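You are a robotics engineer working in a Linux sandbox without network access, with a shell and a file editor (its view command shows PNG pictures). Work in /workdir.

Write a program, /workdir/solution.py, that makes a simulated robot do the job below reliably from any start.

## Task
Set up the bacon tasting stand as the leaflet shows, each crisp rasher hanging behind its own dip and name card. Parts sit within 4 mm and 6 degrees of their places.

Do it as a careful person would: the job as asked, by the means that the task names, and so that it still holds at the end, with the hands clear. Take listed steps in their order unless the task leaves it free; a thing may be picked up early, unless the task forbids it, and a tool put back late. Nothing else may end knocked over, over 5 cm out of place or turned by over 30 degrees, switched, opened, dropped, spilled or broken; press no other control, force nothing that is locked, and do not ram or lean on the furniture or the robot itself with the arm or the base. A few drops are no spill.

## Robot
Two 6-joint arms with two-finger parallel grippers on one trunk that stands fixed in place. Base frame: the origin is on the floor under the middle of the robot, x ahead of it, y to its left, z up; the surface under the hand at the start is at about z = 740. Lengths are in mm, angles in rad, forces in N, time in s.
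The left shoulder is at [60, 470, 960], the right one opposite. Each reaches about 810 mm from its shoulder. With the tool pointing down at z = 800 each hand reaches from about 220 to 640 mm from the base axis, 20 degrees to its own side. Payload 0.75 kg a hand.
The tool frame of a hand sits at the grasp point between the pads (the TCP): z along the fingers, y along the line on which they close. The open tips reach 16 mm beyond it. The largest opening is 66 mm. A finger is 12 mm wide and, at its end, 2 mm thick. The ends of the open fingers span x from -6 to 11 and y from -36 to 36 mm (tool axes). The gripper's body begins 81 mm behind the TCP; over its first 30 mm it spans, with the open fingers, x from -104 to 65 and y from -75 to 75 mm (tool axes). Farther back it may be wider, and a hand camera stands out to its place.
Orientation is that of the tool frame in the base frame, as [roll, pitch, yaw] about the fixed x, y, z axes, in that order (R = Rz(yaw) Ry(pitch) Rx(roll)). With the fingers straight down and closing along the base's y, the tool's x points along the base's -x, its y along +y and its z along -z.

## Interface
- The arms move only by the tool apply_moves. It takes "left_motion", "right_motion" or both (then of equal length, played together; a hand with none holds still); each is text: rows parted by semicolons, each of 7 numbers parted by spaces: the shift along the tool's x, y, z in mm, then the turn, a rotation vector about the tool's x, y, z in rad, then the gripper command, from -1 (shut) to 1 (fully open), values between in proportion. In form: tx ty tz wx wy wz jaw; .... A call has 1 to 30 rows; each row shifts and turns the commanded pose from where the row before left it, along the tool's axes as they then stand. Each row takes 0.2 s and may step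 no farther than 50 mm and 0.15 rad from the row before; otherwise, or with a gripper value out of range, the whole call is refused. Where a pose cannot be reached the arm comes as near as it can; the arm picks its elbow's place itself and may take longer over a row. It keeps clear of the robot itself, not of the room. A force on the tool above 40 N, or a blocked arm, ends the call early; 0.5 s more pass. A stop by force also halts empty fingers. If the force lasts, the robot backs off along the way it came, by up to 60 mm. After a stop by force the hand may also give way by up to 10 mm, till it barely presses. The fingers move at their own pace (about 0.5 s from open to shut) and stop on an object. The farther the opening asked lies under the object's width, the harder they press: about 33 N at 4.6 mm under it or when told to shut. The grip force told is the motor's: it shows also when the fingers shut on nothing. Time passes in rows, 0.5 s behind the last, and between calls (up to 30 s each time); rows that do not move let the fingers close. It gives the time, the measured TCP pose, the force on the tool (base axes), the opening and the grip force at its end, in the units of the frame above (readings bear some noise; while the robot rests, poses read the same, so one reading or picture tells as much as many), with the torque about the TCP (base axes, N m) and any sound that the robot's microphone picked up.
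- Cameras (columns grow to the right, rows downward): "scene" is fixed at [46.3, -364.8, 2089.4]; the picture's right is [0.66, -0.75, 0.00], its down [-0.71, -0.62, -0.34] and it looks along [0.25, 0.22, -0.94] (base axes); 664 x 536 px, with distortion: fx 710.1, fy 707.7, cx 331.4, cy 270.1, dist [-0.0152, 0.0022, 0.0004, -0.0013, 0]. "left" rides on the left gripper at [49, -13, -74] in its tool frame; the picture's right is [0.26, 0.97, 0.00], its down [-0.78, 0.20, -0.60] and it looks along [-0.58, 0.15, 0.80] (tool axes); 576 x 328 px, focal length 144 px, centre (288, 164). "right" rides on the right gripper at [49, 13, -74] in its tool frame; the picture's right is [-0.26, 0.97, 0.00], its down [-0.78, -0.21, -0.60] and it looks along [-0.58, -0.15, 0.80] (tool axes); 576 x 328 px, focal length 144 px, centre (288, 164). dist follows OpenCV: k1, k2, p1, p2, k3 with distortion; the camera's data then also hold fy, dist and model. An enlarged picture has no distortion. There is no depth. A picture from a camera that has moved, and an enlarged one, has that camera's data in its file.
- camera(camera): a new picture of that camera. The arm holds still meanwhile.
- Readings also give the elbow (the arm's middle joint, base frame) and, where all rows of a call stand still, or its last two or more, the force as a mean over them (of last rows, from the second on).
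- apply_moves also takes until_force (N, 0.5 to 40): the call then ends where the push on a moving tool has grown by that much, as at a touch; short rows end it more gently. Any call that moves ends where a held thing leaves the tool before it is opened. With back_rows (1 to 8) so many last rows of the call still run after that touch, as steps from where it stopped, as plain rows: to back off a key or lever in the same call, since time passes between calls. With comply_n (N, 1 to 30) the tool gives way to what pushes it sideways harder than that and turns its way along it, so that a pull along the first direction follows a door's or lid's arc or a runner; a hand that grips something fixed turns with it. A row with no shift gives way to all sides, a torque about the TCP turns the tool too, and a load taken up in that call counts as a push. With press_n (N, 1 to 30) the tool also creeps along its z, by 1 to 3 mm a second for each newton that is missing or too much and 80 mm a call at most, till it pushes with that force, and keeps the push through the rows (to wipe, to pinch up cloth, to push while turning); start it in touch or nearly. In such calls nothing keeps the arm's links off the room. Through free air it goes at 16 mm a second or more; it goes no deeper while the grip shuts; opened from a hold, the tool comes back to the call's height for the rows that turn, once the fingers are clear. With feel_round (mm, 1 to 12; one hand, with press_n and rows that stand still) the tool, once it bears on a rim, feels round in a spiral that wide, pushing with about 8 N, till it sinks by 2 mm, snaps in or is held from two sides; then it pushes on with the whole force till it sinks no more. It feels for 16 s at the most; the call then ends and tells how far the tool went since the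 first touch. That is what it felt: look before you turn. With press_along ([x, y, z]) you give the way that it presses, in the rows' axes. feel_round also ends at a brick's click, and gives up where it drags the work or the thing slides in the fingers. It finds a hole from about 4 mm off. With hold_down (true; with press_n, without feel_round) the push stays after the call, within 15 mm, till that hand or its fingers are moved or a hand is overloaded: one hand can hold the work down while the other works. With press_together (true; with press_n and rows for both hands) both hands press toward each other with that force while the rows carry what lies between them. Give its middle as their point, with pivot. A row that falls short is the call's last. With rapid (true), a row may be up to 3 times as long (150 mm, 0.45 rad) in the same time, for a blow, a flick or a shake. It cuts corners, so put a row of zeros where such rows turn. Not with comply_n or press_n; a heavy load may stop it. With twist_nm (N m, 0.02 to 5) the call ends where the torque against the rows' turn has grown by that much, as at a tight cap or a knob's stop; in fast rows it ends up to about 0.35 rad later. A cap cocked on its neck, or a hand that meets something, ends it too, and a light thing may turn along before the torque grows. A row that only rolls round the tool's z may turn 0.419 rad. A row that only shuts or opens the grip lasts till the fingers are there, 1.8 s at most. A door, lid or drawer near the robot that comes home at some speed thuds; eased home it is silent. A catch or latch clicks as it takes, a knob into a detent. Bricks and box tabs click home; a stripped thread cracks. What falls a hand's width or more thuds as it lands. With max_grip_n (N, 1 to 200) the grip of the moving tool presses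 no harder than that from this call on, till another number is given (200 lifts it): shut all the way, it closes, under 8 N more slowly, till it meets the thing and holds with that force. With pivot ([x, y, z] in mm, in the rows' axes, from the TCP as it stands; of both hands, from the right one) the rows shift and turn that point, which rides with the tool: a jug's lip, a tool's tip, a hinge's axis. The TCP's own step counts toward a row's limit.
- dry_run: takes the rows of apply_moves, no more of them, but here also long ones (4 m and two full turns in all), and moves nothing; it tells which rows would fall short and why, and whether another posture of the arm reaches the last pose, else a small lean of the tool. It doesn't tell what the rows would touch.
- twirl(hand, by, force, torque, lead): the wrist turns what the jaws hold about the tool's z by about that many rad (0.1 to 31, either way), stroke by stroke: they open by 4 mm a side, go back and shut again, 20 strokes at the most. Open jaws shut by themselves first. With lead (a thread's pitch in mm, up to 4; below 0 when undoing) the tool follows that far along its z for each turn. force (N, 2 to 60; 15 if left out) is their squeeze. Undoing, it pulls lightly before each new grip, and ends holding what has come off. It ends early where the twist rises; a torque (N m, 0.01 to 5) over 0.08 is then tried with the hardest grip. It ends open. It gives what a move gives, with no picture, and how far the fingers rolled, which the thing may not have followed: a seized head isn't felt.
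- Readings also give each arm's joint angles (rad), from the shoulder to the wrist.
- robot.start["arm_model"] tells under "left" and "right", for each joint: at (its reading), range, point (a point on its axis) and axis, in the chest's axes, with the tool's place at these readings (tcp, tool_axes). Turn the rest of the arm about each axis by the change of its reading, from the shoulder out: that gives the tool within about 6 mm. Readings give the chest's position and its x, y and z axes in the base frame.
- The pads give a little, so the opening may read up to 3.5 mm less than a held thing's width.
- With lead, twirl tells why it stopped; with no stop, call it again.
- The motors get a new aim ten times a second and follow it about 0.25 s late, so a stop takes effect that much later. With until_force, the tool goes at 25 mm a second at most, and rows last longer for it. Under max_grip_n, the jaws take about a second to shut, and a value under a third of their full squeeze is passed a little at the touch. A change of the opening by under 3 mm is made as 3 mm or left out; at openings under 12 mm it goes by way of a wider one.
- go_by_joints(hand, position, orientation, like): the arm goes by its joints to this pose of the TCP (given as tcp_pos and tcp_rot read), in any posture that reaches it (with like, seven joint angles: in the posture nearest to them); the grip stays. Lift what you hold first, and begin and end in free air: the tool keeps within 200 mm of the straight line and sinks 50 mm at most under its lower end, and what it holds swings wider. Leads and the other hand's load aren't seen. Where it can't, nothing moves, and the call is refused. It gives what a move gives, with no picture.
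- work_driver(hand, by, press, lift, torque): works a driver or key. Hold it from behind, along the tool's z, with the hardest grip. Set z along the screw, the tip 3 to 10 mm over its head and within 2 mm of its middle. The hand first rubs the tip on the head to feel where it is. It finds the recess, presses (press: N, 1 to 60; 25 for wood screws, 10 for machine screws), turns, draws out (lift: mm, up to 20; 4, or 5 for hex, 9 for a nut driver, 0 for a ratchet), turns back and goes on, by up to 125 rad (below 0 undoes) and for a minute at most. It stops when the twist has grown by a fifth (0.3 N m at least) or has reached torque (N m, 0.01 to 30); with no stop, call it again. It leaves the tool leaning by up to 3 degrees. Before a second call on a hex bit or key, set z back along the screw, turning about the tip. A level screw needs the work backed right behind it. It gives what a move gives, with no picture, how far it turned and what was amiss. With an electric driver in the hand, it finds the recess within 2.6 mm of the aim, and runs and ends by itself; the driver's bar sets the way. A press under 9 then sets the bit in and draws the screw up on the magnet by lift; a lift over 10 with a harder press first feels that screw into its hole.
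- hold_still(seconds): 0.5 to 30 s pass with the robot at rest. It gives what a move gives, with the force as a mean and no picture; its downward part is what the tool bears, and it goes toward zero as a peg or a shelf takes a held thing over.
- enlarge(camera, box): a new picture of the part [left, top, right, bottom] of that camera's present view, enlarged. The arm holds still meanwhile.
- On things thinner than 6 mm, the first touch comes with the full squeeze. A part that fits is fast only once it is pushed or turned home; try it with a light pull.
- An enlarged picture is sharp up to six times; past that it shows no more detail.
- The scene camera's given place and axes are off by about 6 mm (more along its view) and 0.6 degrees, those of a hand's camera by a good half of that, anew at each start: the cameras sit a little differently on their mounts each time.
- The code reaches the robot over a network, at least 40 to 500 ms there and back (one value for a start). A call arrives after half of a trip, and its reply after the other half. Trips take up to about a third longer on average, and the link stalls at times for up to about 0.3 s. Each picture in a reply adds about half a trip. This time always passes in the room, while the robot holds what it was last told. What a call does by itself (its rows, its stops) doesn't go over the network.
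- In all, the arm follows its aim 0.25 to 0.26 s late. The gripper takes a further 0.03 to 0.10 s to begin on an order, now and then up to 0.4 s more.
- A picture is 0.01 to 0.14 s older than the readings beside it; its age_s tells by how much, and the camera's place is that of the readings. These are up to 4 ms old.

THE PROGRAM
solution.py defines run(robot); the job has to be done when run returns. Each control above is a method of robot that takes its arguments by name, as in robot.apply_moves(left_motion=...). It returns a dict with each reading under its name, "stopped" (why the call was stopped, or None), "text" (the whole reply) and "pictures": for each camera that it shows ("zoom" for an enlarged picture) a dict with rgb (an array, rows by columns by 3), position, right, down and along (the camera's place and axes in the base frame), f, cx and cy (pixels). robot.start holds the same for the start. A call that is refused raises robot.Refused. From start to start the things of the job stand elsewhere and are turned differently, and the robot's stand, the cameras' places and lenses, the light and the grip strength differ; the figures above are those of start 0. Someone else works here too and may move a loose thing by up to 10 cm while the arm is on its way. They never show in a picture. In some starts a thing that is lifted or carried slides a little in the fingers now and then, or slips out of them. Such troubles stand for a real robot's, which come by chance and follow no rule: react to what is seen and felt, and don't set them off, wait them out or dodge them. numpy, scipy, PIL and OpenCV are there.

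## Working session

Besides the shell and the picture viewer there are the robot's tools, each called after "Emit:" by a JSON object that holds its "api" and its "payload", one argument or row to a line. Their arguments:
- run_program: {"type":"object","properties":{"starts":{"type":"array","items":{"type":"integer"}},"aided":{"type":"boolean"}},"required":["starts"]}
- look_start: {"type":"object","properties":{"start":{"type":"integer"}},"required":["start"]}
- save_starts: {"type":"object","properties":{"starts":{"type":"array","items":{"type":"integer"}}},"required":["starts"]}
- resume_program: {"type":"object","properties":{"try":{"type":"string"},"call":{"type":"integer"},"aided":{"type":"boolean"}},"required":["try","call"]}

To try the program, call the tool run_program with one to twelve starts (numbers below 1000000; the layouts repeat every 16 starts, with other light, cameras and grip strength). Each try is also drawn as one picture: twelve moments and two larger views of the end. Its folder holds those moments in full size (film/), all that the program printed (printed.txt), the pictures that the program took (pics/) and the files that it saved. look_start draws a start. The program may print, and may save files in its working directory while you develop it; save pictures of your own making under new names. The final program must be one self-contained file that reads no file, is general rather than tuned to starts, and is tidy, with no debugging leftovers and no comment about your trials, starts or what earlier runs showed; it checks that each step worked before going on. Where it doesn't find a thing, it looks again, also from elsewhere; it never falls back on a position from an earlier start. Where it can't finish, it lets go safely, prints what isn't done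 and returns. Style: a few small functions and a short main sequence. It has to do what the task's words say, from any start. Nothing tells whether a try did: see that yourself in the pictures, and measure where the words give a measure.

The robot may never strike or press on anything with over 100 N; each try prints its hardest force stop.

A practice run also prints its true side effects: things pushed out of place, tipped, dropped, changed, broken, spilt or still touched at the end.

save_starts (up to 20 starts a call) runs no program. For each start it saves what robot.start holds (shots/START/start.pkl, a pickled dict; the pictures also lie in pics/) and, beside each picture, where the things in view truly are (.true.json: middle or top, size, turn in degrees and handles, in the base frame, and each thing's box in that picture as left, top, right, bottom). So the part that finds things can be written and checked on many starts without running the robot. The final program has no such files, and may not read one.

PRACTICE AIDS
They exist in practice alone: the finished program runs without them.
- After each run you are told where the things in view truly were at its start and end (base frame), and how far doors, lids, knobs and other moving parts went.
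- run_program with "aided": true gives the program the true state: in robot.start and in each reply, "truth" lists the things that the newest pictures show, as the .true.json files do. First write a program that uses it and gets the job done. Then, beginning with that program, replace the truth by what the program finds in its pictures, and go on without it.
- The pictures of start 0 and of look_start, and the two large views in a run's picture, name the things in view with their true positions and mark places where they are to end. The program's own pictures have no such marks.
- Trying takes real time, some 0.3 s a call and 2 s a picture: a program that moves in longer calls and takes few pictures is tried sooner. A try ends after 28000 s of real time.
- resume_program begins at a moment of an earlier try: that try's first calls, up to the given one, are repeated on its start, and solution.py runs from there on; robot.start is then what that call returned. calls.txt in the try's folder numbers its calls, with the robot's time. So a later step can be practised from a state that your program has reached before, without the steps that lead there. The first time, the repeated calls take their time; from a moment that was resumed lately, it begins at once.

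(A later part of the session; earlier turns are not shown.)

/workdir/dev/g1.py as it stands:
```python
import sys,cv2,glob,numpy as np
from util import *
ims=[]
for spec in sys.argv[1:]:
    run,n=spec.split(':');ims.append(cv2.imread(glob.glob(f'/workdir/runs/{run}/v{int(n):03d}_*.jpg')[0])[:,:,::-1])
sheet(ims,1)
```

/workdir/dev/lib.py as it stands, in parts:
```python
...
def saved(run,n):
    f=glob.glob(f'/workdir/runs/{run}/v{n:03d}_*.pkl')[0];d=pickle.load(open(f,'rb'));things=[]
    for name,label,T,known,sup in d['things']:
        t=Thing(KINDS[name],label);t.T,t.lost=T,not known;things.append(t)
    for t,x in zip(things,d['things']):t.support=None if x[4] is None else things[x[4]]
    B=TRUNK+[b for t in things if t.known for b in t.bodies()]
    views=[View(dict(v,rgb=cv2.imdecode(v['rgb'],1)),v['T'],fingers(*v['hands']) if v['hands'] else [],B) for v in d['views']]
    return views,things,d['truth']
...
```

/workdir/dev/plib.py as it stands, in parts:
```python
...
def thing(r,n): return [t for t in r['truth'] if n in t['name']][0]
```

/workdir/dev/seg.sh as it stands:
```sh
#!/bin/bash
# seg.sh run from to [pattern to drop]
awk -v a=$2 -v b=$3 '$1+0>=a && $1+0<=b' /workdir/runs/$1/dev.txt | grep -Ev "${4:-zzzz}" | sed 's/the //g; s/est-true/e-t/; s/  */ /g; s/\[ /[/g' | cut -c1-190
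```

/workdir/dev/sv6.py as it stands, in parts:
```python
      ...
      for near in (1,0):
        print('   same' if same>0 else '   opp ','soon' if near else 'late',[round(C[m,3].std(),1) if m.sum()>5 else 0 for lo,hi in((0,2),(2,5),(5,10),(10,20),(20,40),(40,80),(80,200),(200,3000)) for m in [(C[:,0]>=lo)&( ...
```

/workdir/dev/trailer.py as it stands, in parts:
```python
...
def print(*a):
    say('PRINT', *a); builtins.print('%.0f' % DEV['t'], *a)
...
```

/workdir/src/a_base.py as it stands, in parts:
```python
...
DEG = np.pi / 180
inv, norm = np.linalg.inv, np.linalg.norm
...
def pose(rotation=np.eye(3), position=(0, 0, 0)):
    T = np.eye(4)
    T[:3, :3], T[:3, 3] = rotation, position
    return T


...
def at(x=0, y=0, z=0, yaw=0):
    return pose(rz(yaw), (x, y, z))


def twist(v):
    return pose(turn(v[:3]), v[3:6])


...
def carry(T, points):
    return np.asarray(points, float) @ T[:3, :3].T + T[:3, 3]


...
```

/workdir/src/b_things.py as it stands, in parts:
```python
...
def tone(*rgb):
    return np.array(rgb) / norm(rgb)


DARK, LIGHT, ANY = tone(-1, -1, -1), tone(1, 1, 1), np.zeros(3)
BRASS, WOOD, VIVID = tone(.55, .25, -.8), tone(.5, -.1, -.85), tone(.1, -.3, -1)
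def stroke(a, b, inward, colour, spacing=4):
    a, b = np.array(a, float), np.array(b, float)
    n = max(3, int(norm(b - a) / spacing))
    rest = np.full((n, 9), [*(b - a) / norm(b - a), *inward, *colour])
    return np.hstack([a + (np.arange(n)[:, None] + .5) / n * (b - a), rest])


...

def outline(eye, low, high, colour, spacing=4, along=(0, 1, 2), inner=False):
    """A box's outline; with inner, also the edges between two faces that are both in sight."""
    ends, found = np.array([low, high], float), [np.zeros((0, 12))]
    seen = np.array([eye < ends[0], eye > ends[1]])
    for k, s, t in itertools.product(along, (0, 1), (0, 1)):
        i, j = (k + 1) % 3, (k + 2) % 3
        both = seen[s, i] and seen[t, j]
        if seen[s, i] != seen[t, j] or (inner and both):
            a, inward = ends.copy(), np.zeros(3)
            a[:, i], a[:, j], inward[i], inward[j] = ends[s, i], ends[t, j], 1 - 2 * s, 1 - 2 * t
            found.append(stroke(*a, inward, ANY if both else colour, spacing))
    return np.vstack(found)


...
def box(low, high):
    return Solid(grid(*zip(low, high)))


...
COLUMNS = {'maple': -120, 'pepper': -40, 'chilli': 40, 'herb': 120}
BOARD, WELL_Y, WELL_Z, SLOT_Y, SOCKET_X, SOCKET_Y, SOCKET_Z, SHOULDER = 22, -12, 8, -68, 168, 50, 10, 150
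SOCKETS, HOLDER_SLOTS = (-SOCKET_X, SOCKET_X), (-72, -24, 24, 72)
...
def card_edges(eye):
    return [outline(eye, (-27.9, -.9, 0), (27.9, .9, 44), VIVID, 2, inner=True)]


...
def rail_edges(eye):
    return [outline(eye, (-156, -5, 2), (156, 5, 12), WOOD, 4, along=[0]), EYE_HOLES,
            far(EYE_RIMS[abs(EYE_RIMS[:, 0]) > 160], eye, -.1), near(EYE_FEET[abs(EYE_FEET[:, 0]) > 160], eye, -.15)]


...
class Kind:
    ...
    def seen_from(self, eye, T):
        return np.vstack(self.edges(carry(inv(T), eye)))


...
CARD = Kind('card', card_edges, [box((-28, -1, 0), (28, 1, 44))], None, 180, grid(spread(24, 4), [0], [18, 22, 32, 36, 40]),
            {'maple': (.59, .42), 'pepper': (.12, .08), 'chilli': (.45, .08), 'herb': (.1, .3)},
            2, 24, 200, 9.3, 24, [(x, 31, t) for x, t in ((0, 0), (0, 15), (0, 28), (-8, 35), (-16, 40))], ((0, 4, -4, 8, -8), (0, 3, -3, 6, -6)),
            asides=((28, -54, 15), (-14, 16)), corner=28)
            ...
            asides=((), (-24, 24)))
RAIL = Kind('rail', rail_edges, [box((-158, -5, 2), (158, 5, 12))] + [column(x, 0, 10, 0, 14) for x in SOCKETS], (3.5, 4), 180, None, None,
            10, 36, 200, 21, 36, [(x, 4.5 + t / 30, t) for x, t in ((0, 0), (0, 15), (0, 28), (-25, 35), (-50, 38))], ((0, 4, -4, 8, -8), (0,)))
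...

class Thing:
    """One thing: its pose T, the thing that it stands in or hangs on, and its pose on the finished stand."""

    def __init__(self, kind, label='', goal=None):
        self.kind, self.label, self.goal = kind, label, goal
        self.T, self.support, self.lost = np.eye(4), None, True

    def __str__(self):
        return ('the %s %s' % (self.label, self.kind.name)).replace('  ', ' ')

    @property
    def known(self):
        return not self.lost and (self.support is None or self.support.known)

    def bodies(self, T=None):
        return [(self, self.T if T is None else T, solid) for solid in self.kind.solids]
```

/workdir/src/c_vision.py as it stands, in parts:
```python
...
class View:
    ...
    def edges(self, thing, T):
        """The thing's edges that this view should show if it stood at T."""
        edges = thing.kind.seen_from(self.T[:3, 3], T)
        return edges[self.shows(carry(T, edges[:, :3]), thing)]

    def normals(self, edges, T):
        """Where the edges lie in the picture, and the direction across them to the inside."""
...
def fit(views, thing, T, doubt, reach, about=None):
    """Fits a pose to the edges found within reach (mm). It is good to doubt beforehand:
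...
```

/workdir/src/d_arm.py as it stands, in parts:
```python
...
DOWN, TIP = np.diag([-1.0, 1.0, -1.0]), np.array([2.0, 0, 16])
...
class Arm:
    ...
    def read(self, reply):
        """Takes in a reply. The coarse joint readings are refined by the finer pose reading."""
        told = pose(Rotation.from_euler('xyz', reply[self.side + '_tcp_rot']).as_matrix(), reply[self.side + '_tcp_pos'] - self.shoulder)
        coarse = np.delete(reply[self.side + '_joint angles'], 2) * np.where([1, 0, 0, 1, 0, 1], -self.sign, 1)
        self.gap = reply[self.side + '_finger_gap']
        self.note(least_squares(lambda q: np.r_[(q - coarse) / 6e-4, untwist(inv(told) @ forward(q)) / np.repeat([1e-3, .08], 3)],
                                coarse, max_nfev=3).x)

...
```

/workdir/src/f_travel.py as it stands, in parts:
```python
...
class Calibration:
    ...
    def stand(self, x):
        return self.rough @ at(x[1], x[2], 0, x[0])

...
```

View /workdir/tmp/a.png

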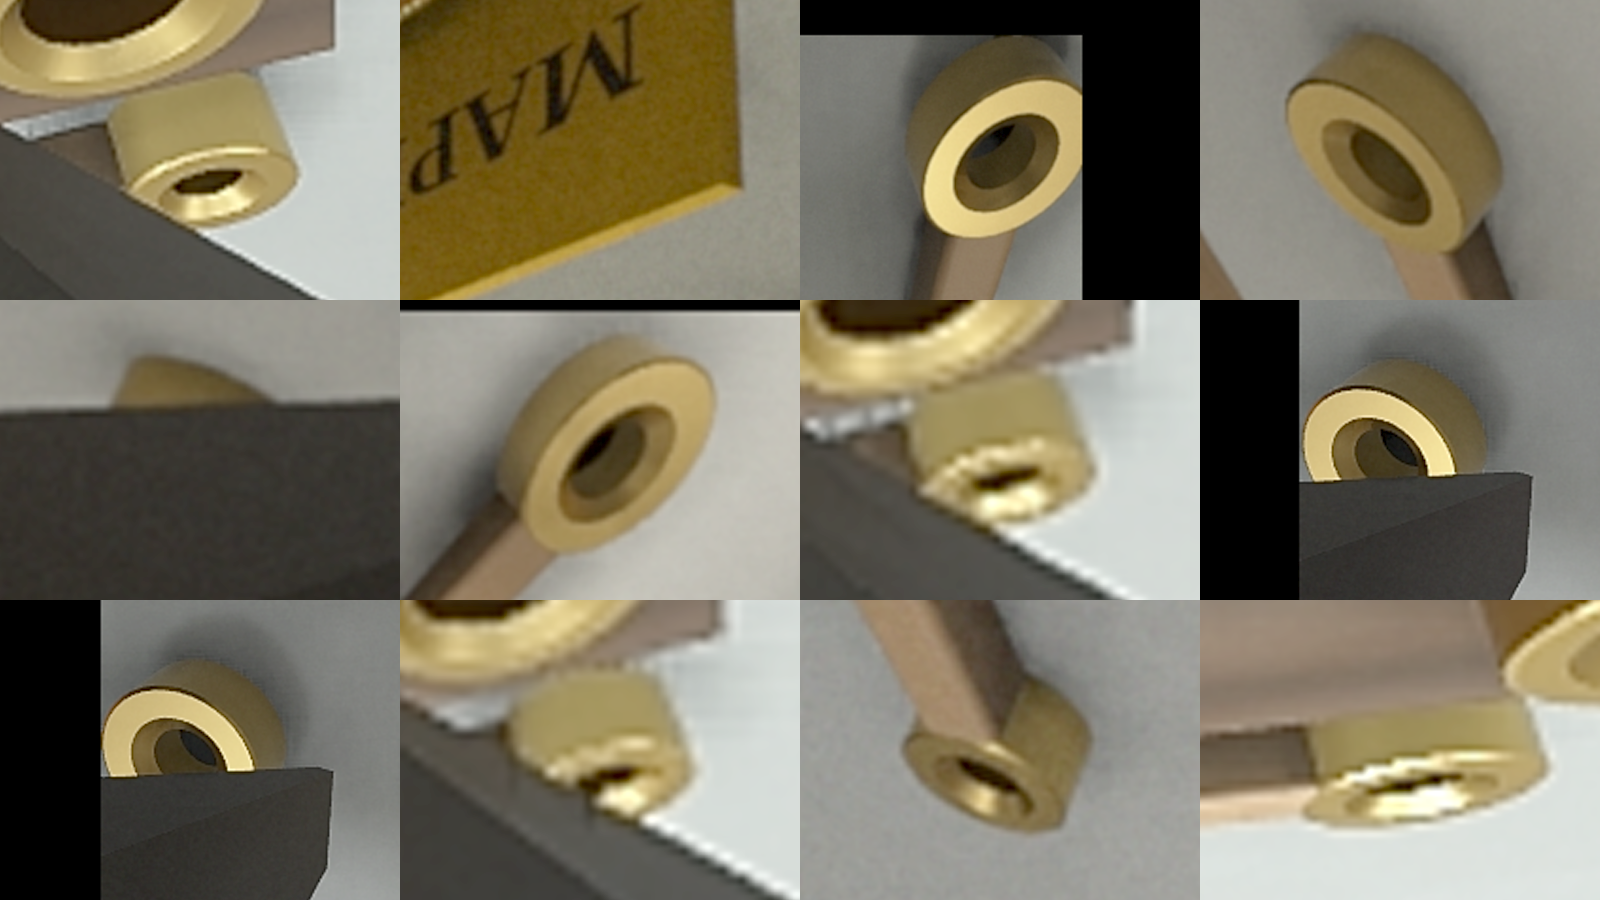

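```bash
cd /workdir && cp -r src tmp/src_022 && python - <<'E'
import re
def sub(f,a,b,n=1):
    s=open('src/'+f).read();assert s.count(a)>=1,(f,a);open('src/'+f,'w').write(s.replace(a,b) if n==0 else s.replace(a,b,n))
f='b_things.py'
sub(f,"22, -12, 8, -68, 168, 50, 10, 150","22, -12, 8, -68, 168, 50, 8, 150")
sub(f,"outline(eye, (-156, -5, 2), (156, 5, 12), WOOD, 4, along=[0])","outline(eye, (-156, -5, 0), (156, 5, 14), WOOD, 4, along=[0])")
sub(f,"[box((-158, -5, 2), (158, 5, 12))]","[box((-158, -5, 0), (158, 5, 14))]")
sub(f,"(27.9, .9, 44), VIVID, 2, inner=True)","(27.9, .9, 44), VIVID, 2)")
sub(f,'''def outline(eye, low, high, colour, spacing=4, along=(0, 1, 2), inner=False):
    """A box's outline; with inner, also the edges between two faces that are both in sight."""''','''def outline(eye, low, high, colour, spacing=4, along=(0, 1, 2)):
    """A box's outline, as far as it runs along these axes."""''')
sub(f,'''        both = seen[s, i] and seen[t, j]
        if seen[s, i] != seen[t, j] or (inner and both):''','''        if seen[s, i] != seen[t, j]:''')
sub(f,"stroke(*a, inward, ANY if both else colour, spacing)","stroke(*a, inward, colour, spacing)")
sub(f,'''        self.T, self.support, self.lost = np.eye(4), None, True
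''','''        self.T, self.support, self.seat, self.lost = np.eye(4), None, np.eye(4), True
''')
sub(f,'''class Thing:
    """One thing: its pose T, the thing that it stands in or hangs on, and its pose on the finished stand."""''','''CARD_HUES = {'maple': tone(.35, .45, -.8), 'pepper': DARK, 'chilli': tone(.7, -.55, -.45), 'herb': tone(-.75, .65, -.1)}


class Thing:
    """One thing: its pose T as last seen, what it stands in or hangs on, its seat there, and its pose on the finished stand."""''')
sub(f,'''    def bodies(self, T=None):''','''    @property
    def home(self):
        return self.support.T @ self.seat if self.support else self.seat

    def bodies(self, T=None):''')
f='c_vision.py'
sub(f,'''        edges = thing.kind.seen_from(self.T[:3, 3], T)
''','''        edges = thing.kind.seen_from(self.T[:3, 3], T)
        if thing.kind is CARD and thing.label:
            edges[:, 9:] = CARD_HUES[thing.label]
''')
E
cat > dev/h1.py <<'E'
# held cards: fit from perturbed truth
from lib import *
import sys,lib
rng=np.random.default_rng(0)
def gauge(things,truth):
    st=things[0];t=[x for x in truth if 'stand' in x['name']]
    return carry(st.T,[0,0,18])-t[0]['centre'] if t else None
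out=[]
for f in sorted(glob.glob('/workdir/runs/022_*/v*_aim_*_card.pkl')):
    run,n=f.split('/')[-2],int(f.split('/')[-1][1:4]);views,things,truth=saved(run,n);lab=f.split('_')[-2]
    p=[t for t in things if t.kind is CARD and t.label==lab][0];g=gauge(things,truth);t=[x for x in truth if x['name']==lab+' name card']
    if g is None or not t or t[0]['tilt']>5 or norm((p.T-things[0].T)[:2,3])>190:continue
    true=np.array(t[0]['centre'])+g;tool=views[0].hands[0][1]@at(0,-0.4)
    e=p.T[:3,:3].T@(true-carry(p.T,[0,0,22]));T0=p.T@at(e[0],0,e[2])
    about=pose(p.T[:3,:3]@np.eye(3),carry(tool,TIP));about=pose(views[0].hands[2][1][:3,:3],carry(tool,TIP))
    res=[]
    for k in range(3):
        d=rng.normal(size=3)*[1.2,1.2,1.5]*(k>0);T=about@twist([0,d[2]*DEG,0,d[0],0,d[1]])@inv(about)@T0
        a=fit(views,p,T,(.6,1.5,.5,1.2,.4,1.2),3,about);b=fit(views,p,T,(.6,6,.5,4,.4,4),8,about)
        E=lambda U:(p.T[:3,:3].T@(carry(U,[0,0,22])-true))[[0,2]]
        res.append(np.r_[E(T),a.share,E(a.T),b.share,E(b.T)])
    out+=res;print(run[9:],n,lab,*[r.round(1) for r in res[:1]], 'shares',[ (round(r[2],2),round(r[5],2)) for r in res[1:]])
o=np.array(out);print('rms',np.sqrt((o**2).mean(0)),'mean',o.mean(0));print('slid-kept share',np.percentile(o[:,5]-o[:,2],[50,90,100]))
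E
cd dev && python h1.py | sed 's/np.float64//g; s/  */ /g' | cut -c1-150
```

```text
0 36 chilli [ 0. -0. 0.9 -0.3 -0.1 0.9 -0.8 0.4] shares [((0.91), (0.89)), ((0.89), (0.91))]
0 39 pepper [-0. 0. 0.9 0.2 0.1 0.9 0.2 0.2] shares [((0.91), (0.91)), ((0.93), (0.93))]
0 40 pepper [0. 0. 0.9 0.2 0.7 0.9 0.2 0.8] shares [((0.94), (0.94)), ((0.94), (0.94))]
0 41 pepper [ 0. -0. 0.9 0.2 0.7 0.9 0.1 1. ] shares [((0.94), (0.95)), ((0.95), (0.95))]
0 42 pepper [ 0. -0. 0.9 -0. 0.5 0.9 -0.3 1. ] shares [((0.92), (0.92)), ((0.93), (0.92))]
0 55 maple [-0. 0. 0.8 0.6 -0.4 0.7 0.2 -1.7] shares [((0.88), (0.7)), ((0.85), (0.74))]
0 56 maple [-0. 0. 0.6 1.1 -0.4 0.7 -1.7 -0.6] shares [((0.65), (0.69)), ((0.74), (0.65))]
0 57 maple [-0. -0. 0.7 -0.2 -1. 0.8 1.7 -4.6] shares [((0.73), (0.71)), ((0.74), (0.72))]
0 58 maple [-0. -0. 0.8 1.6 -0.7 0.7 2. -4.8] shares [((0.77), (0.73)), ((0.77), (0.74))]
1 18 herb [ 0. -0. 0.9 0.3 0.5 0.9 0.1 0.8] shares [((0.9), (0.9)), ((0.91), (0.91))]
1 19 herb [0. 0. 0.9 0.4 0.6 0.9 0.4 0.7] shares [((0.9), (0.9)), ((0.9), (0.91))]
1 20 herb [-0. -0. 0.9 -0. -0.1 0.9 -0.1 0. ] shares [((0.91), (0.9)), ((0.91), (0.9))]
1 23 herb [ 0. 0. 0.9 0.2 1.5 0.9 -0.2 4.1] shares [((0.89), (0.79)), ((0.89), (0.79))]
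1 26 herb [ 0. -0. 0.9 -0.5 1.2 0.8 -1.1 11.2] shares [((0.94), (0.8)), ((0.93), (0.82))]
1 30 chilli [-0. -0. 1. 0.5 0.5 1. -0.2 1. ] shares [((0.95), (0.95)), ((0.94), (0.95))]
1 31 chilli [0. 0. 0.9 0.6 0.5 0.9 0.4 0.5] shares [((0.95), (0.95)), ((0.94), (0.95))]
1 34 pepper [-0. 0. 0.9 -0.5 -0.1 0.9 -0.6 0.1] shares [((0.9), (0.9)), ((0.9), (0.9))]
1 37 maple [ 0. -0. 0.8 0.4 0.4 0.8 0.2 1.1] shares [((0.82), (0.83)), ((0.93), (0.81))]
1 38 maple [ 0. 0. 0.9 0.7 0.2 0.9 0.8 -0. ] shares [((0.84), (0.89)), ((0.9), (0.74))]
1 39 maple [-0. -0. 0.9 0.9 0.3 0.8 -0. 1.2] shares [((0.87), (0.77)), ((0.88), (0.77))]
1 42 herb [ 0. 0. 0.9 -0.8 0.8 0.9 -1. 3.6] shares [((0.88), (0.81)), ((0.89), (0.89))]
1 48 herb [ 0. -0. 0.9 -0.6 0.9 0.9 -0.9 2.6] shares [((0.92), (0.9)), ((0.92), (0.89))]
10 28 herb [ 0. 0. 0.9 0.3 0.4 0.9 -0.1 0.9] shares [((0.93), (0.93)), ((0.93), (0.92))]
10 39 chilli [ 0. -0. 1. 0.4 0.5 1. 0.1 0.7] shares [((0.95), (0.94)), ((0.95), (0.95))]
10 42 pepper [ 0. 0. 0.9 0.1 0.4 0.9 -0.1 1. ] shares [((0.94), (0.93)), ((0.94), (0.93))]
10 45 maple [-0. -0. 1. 0. 0.8 1. -0.4 1.6] shares [((0.96), (0.96)), ((0.96), (0.96))]
11 20 herb [-0. 0. 0.9 -0.4 -0.4 0.9 -0. -0.6] shares [((0.93), (0.94)), ((0.94), (0.94))]
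11 23 herb [-0. 0. 0.9 -0.5 1.3 0.9 -1.2 5.2] shares [((0.92), (0.93)), ((0.93), (0.93))]
11 26 chilli [ 0. 0. 1. 0.3 -0.3 1. 0.9 -1. ] shares [((0.95), (0.95)), ((0.95), (0.95))]
11 30 pepper [-0. -0. 0.9 -0.8 -0.1 0.9 -0.9 0.3] shares [((0.92), (0.91)), ((0.91), (0.91))]
11 33 maple [ 0. 0. 0.8 -0.3 0. 0.9 -0.3 2.7] shares [((0.83), (0.81)), ((0.86), (0.86))]
3 22 herb [ 0. -0. 0.9 -0.1 -0.4 0.9 0.2 -0.6] shares [((0.93), (0.93)), ((0.94), (0.94))]
3 28 chilli [-0. 0. 0.9 -0.5 -0.5 0.9 -1. -0.5] shares [((0.95), (0.94)), ((0.93), (0.93))]
3 31 pepper [ 0. -0. 0.9 -0.6 -0.1 0.9 -0.7 0.1] shares [((0.94), (0.93)), ((0.94), (0.93))]
3 35 herb [0. 0. 0.8 2.3 1.3 0.8 1.6 6.3] shares [((0.74), (0.78)), ((0.84), (0.78))]
8 22 maple [ 0. -0. 0.9 0.7 0.8 0.9 0.7 0.7] shares [((0.89), (0.89)), ((0.9), (0.91))]
8 25 maple [ 0. 0. 0.9 0.1 -0.2 0.8 0.3 -0.5] shares [((0.85), (0.85)), ((0.85), (0.84))]
8 28 pepper [-0. 0. 0.7 -1. -0.4 0.8 -2.6 1.2] shares [((0.75), (0.74)), ((0.75), (0.72))]
8 34 chilli [ 0. 0. 0.9 -1.6 -1.7 0.9 -2.6 -1.8] shares [((0.9), (0.9)), ((0.9), (0.9))]
8 37 chilli [ 0. -0. 0.5 -0.6 -0.5 0.6 -6.2 6.5] shares [((0.5), (0.58)), ((0.66), (0.46))]
8 40 herb [ 0. -0. 0.9 0.3 0.6 0.4 -7.2 -7.5] shares [((0.89), (0.93)), ((0.89), (0.92))]
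8 41 herb [-0. -0. 0.5 0.8 0.9 0.5 1.2 -0.3] shares [((0.54), (0.5)), ((0.51), (0.45))]
8 42 herb [-0. -0. 0.5 -3.4 -3. 0.6 -9.3 -8.9] shares [((0.51), (0.64)), ((0.51), (0.65))]
rms [1.16 0.98 0.87 0.96 1.01 0.86 1.95 3.83] mean [ 0.03 0.12 0.87 0.04 0.21 0.85 -0.49 0.79]
slid-kept share [0. 0.02 0.14]
```

```bash
cd /workdir; dev/seg.sh 022_start7 240 318 | head -50; cd dev;  python g1.py 022_start7:4 022_start7:5
```

```text
 242.6 #90 cal stand 0.86 [-0.1 0.2 -0.9] [0. 0.2 0.1] cam [463.2 -140.3 927.9] f [252, 169] 
 242.6 #90 CALIBRATED (array([0.9, 0.3, -0.4, -0.7, 3.4, 2.5]), array([0.2, -0.2, 0.1]), array([-0.2, 1. , 1.4]), array([0.1, -0.3, 0. , 1. , 0.8, -2.3])) (array([0.6, 0.3, -0.9, 0.5, -0.3, 
 259.7 #96 SURVEY v002_survey lost [] 
 259.7 #96 TAKE second post left corner 0 tilt 10 lean 0 slope 0.0 cost 0.0 at [300.6 199.5 742.5] on post block cpu 66
 273.2 #100 fit post block 0.96 [-0.4 0.4 1. ] [0.2 -0.2 0.1]
 273.2 #100 fit second post 0.46 [-2.7 1.3 -0.1] [0.2 1.1 -0. ]
 273.2 #100 fit second post 0.34 [-2.8 0.6 -0.3] [0. 0.6 -0.1]
 273.2 #100 inspect second post v003_inspect_second_post e-t [-3.7 0.5 0. ] yaw 0.0 tilt 0 off [-466.3 -213. -6.5] lean 1.1
 276.5 #101 move z 950 miss [-0.5 -2. -0.4] [0.1 -0.3 0.1] strain -0.67
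 279.5 #102 move z 880 miss [-1.1 -0.6 0.7] [-0.2 -0. -0.2] strain -0.42
 284.5 #104 move z 921 miss [-0.8 1.9 -0.1] [0.2 0.1 -0.2] strain -0.56
 284.5 #104 PUT second post left corner 0 tilt 10 lean 0 slope 0.0 cost 1.4 at [515.2 68.9 750. ] on stand
 290.5 #107 fit second post 0.86 [-2.2 0.4 0.8] [-0.4 0. 0.1]
 290.5 #107 fit second post 0.71 [-4.5 1.1 10.8] [0. 3.6 -0. ]
 290.5 #107 hold gap 6.0 e-t [-0.1 3.5 31.6] yaw 0.0 tilt 2 
 290.5 #107 fit stand 0.87 [0. 0.3 0.4] [-0. 0. 0.]
 290.5 #107 aim e-t [1.2 4.1 0.1] yaw 0.9 tilt 0 v004_aim_second_post
 296.8 #109 move z 917 miss [4.7 2.9 1.7] [0.1 -0.4 0.3] strain -0.17
 298.9 #110 move z 917 miss [-0.1 -0.5 -2.9] [-0. -0.1 -0.1] strain -0.17
 300.9 #111 move z 917 miss [-0.5 -1.6 1.6] [-0.1 -0. -0.1] strain -0.17
 302.8 #112 move z 917 miss [-1.7 0.5 -0.9] [0.2 0.2 -0.1] strain -0.17
 305.3 #113 insert True (array([-0.5, 0.2, -0.5]), 'e-t [14.2 -10.2 28.2] yaw 0.0 tilt 18')
 308.3 #114 move z 887 miss [4. -4. 13.2] [-0.8 -0.9 -0.2] strain -0.26
 313.1 #116 move z 957 miss [-0.4 -1.4 4. ] [-0.4 -0.3 0. ] strain -0.22
 315.0 #117 move z 961 miss [-0.1 -0. 0.1] [0. -0. -0.] strain -0.22
 315.0 #119 fit stand 0.95 [0. -0.1 -0.2] [-0.1 -0. -0. ]
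 315.0 #119 fit second post 0.23 [-5.2 -9.4 0.4] [1. -1.6 -0. ]
 315.0 #119 fit second post 0.21 [-1.4 -6.8 0.1] [-0.3 -2.6 0.1]
 315.0 #119 inspect second post v005_inspect_second_post e-t [-97.3 -34.1 88.5] yaw 0.0 tilt 90 off [-336. 0. 0.] lean 0.0
 315.0 #119 PRINT second post is not where it was
```

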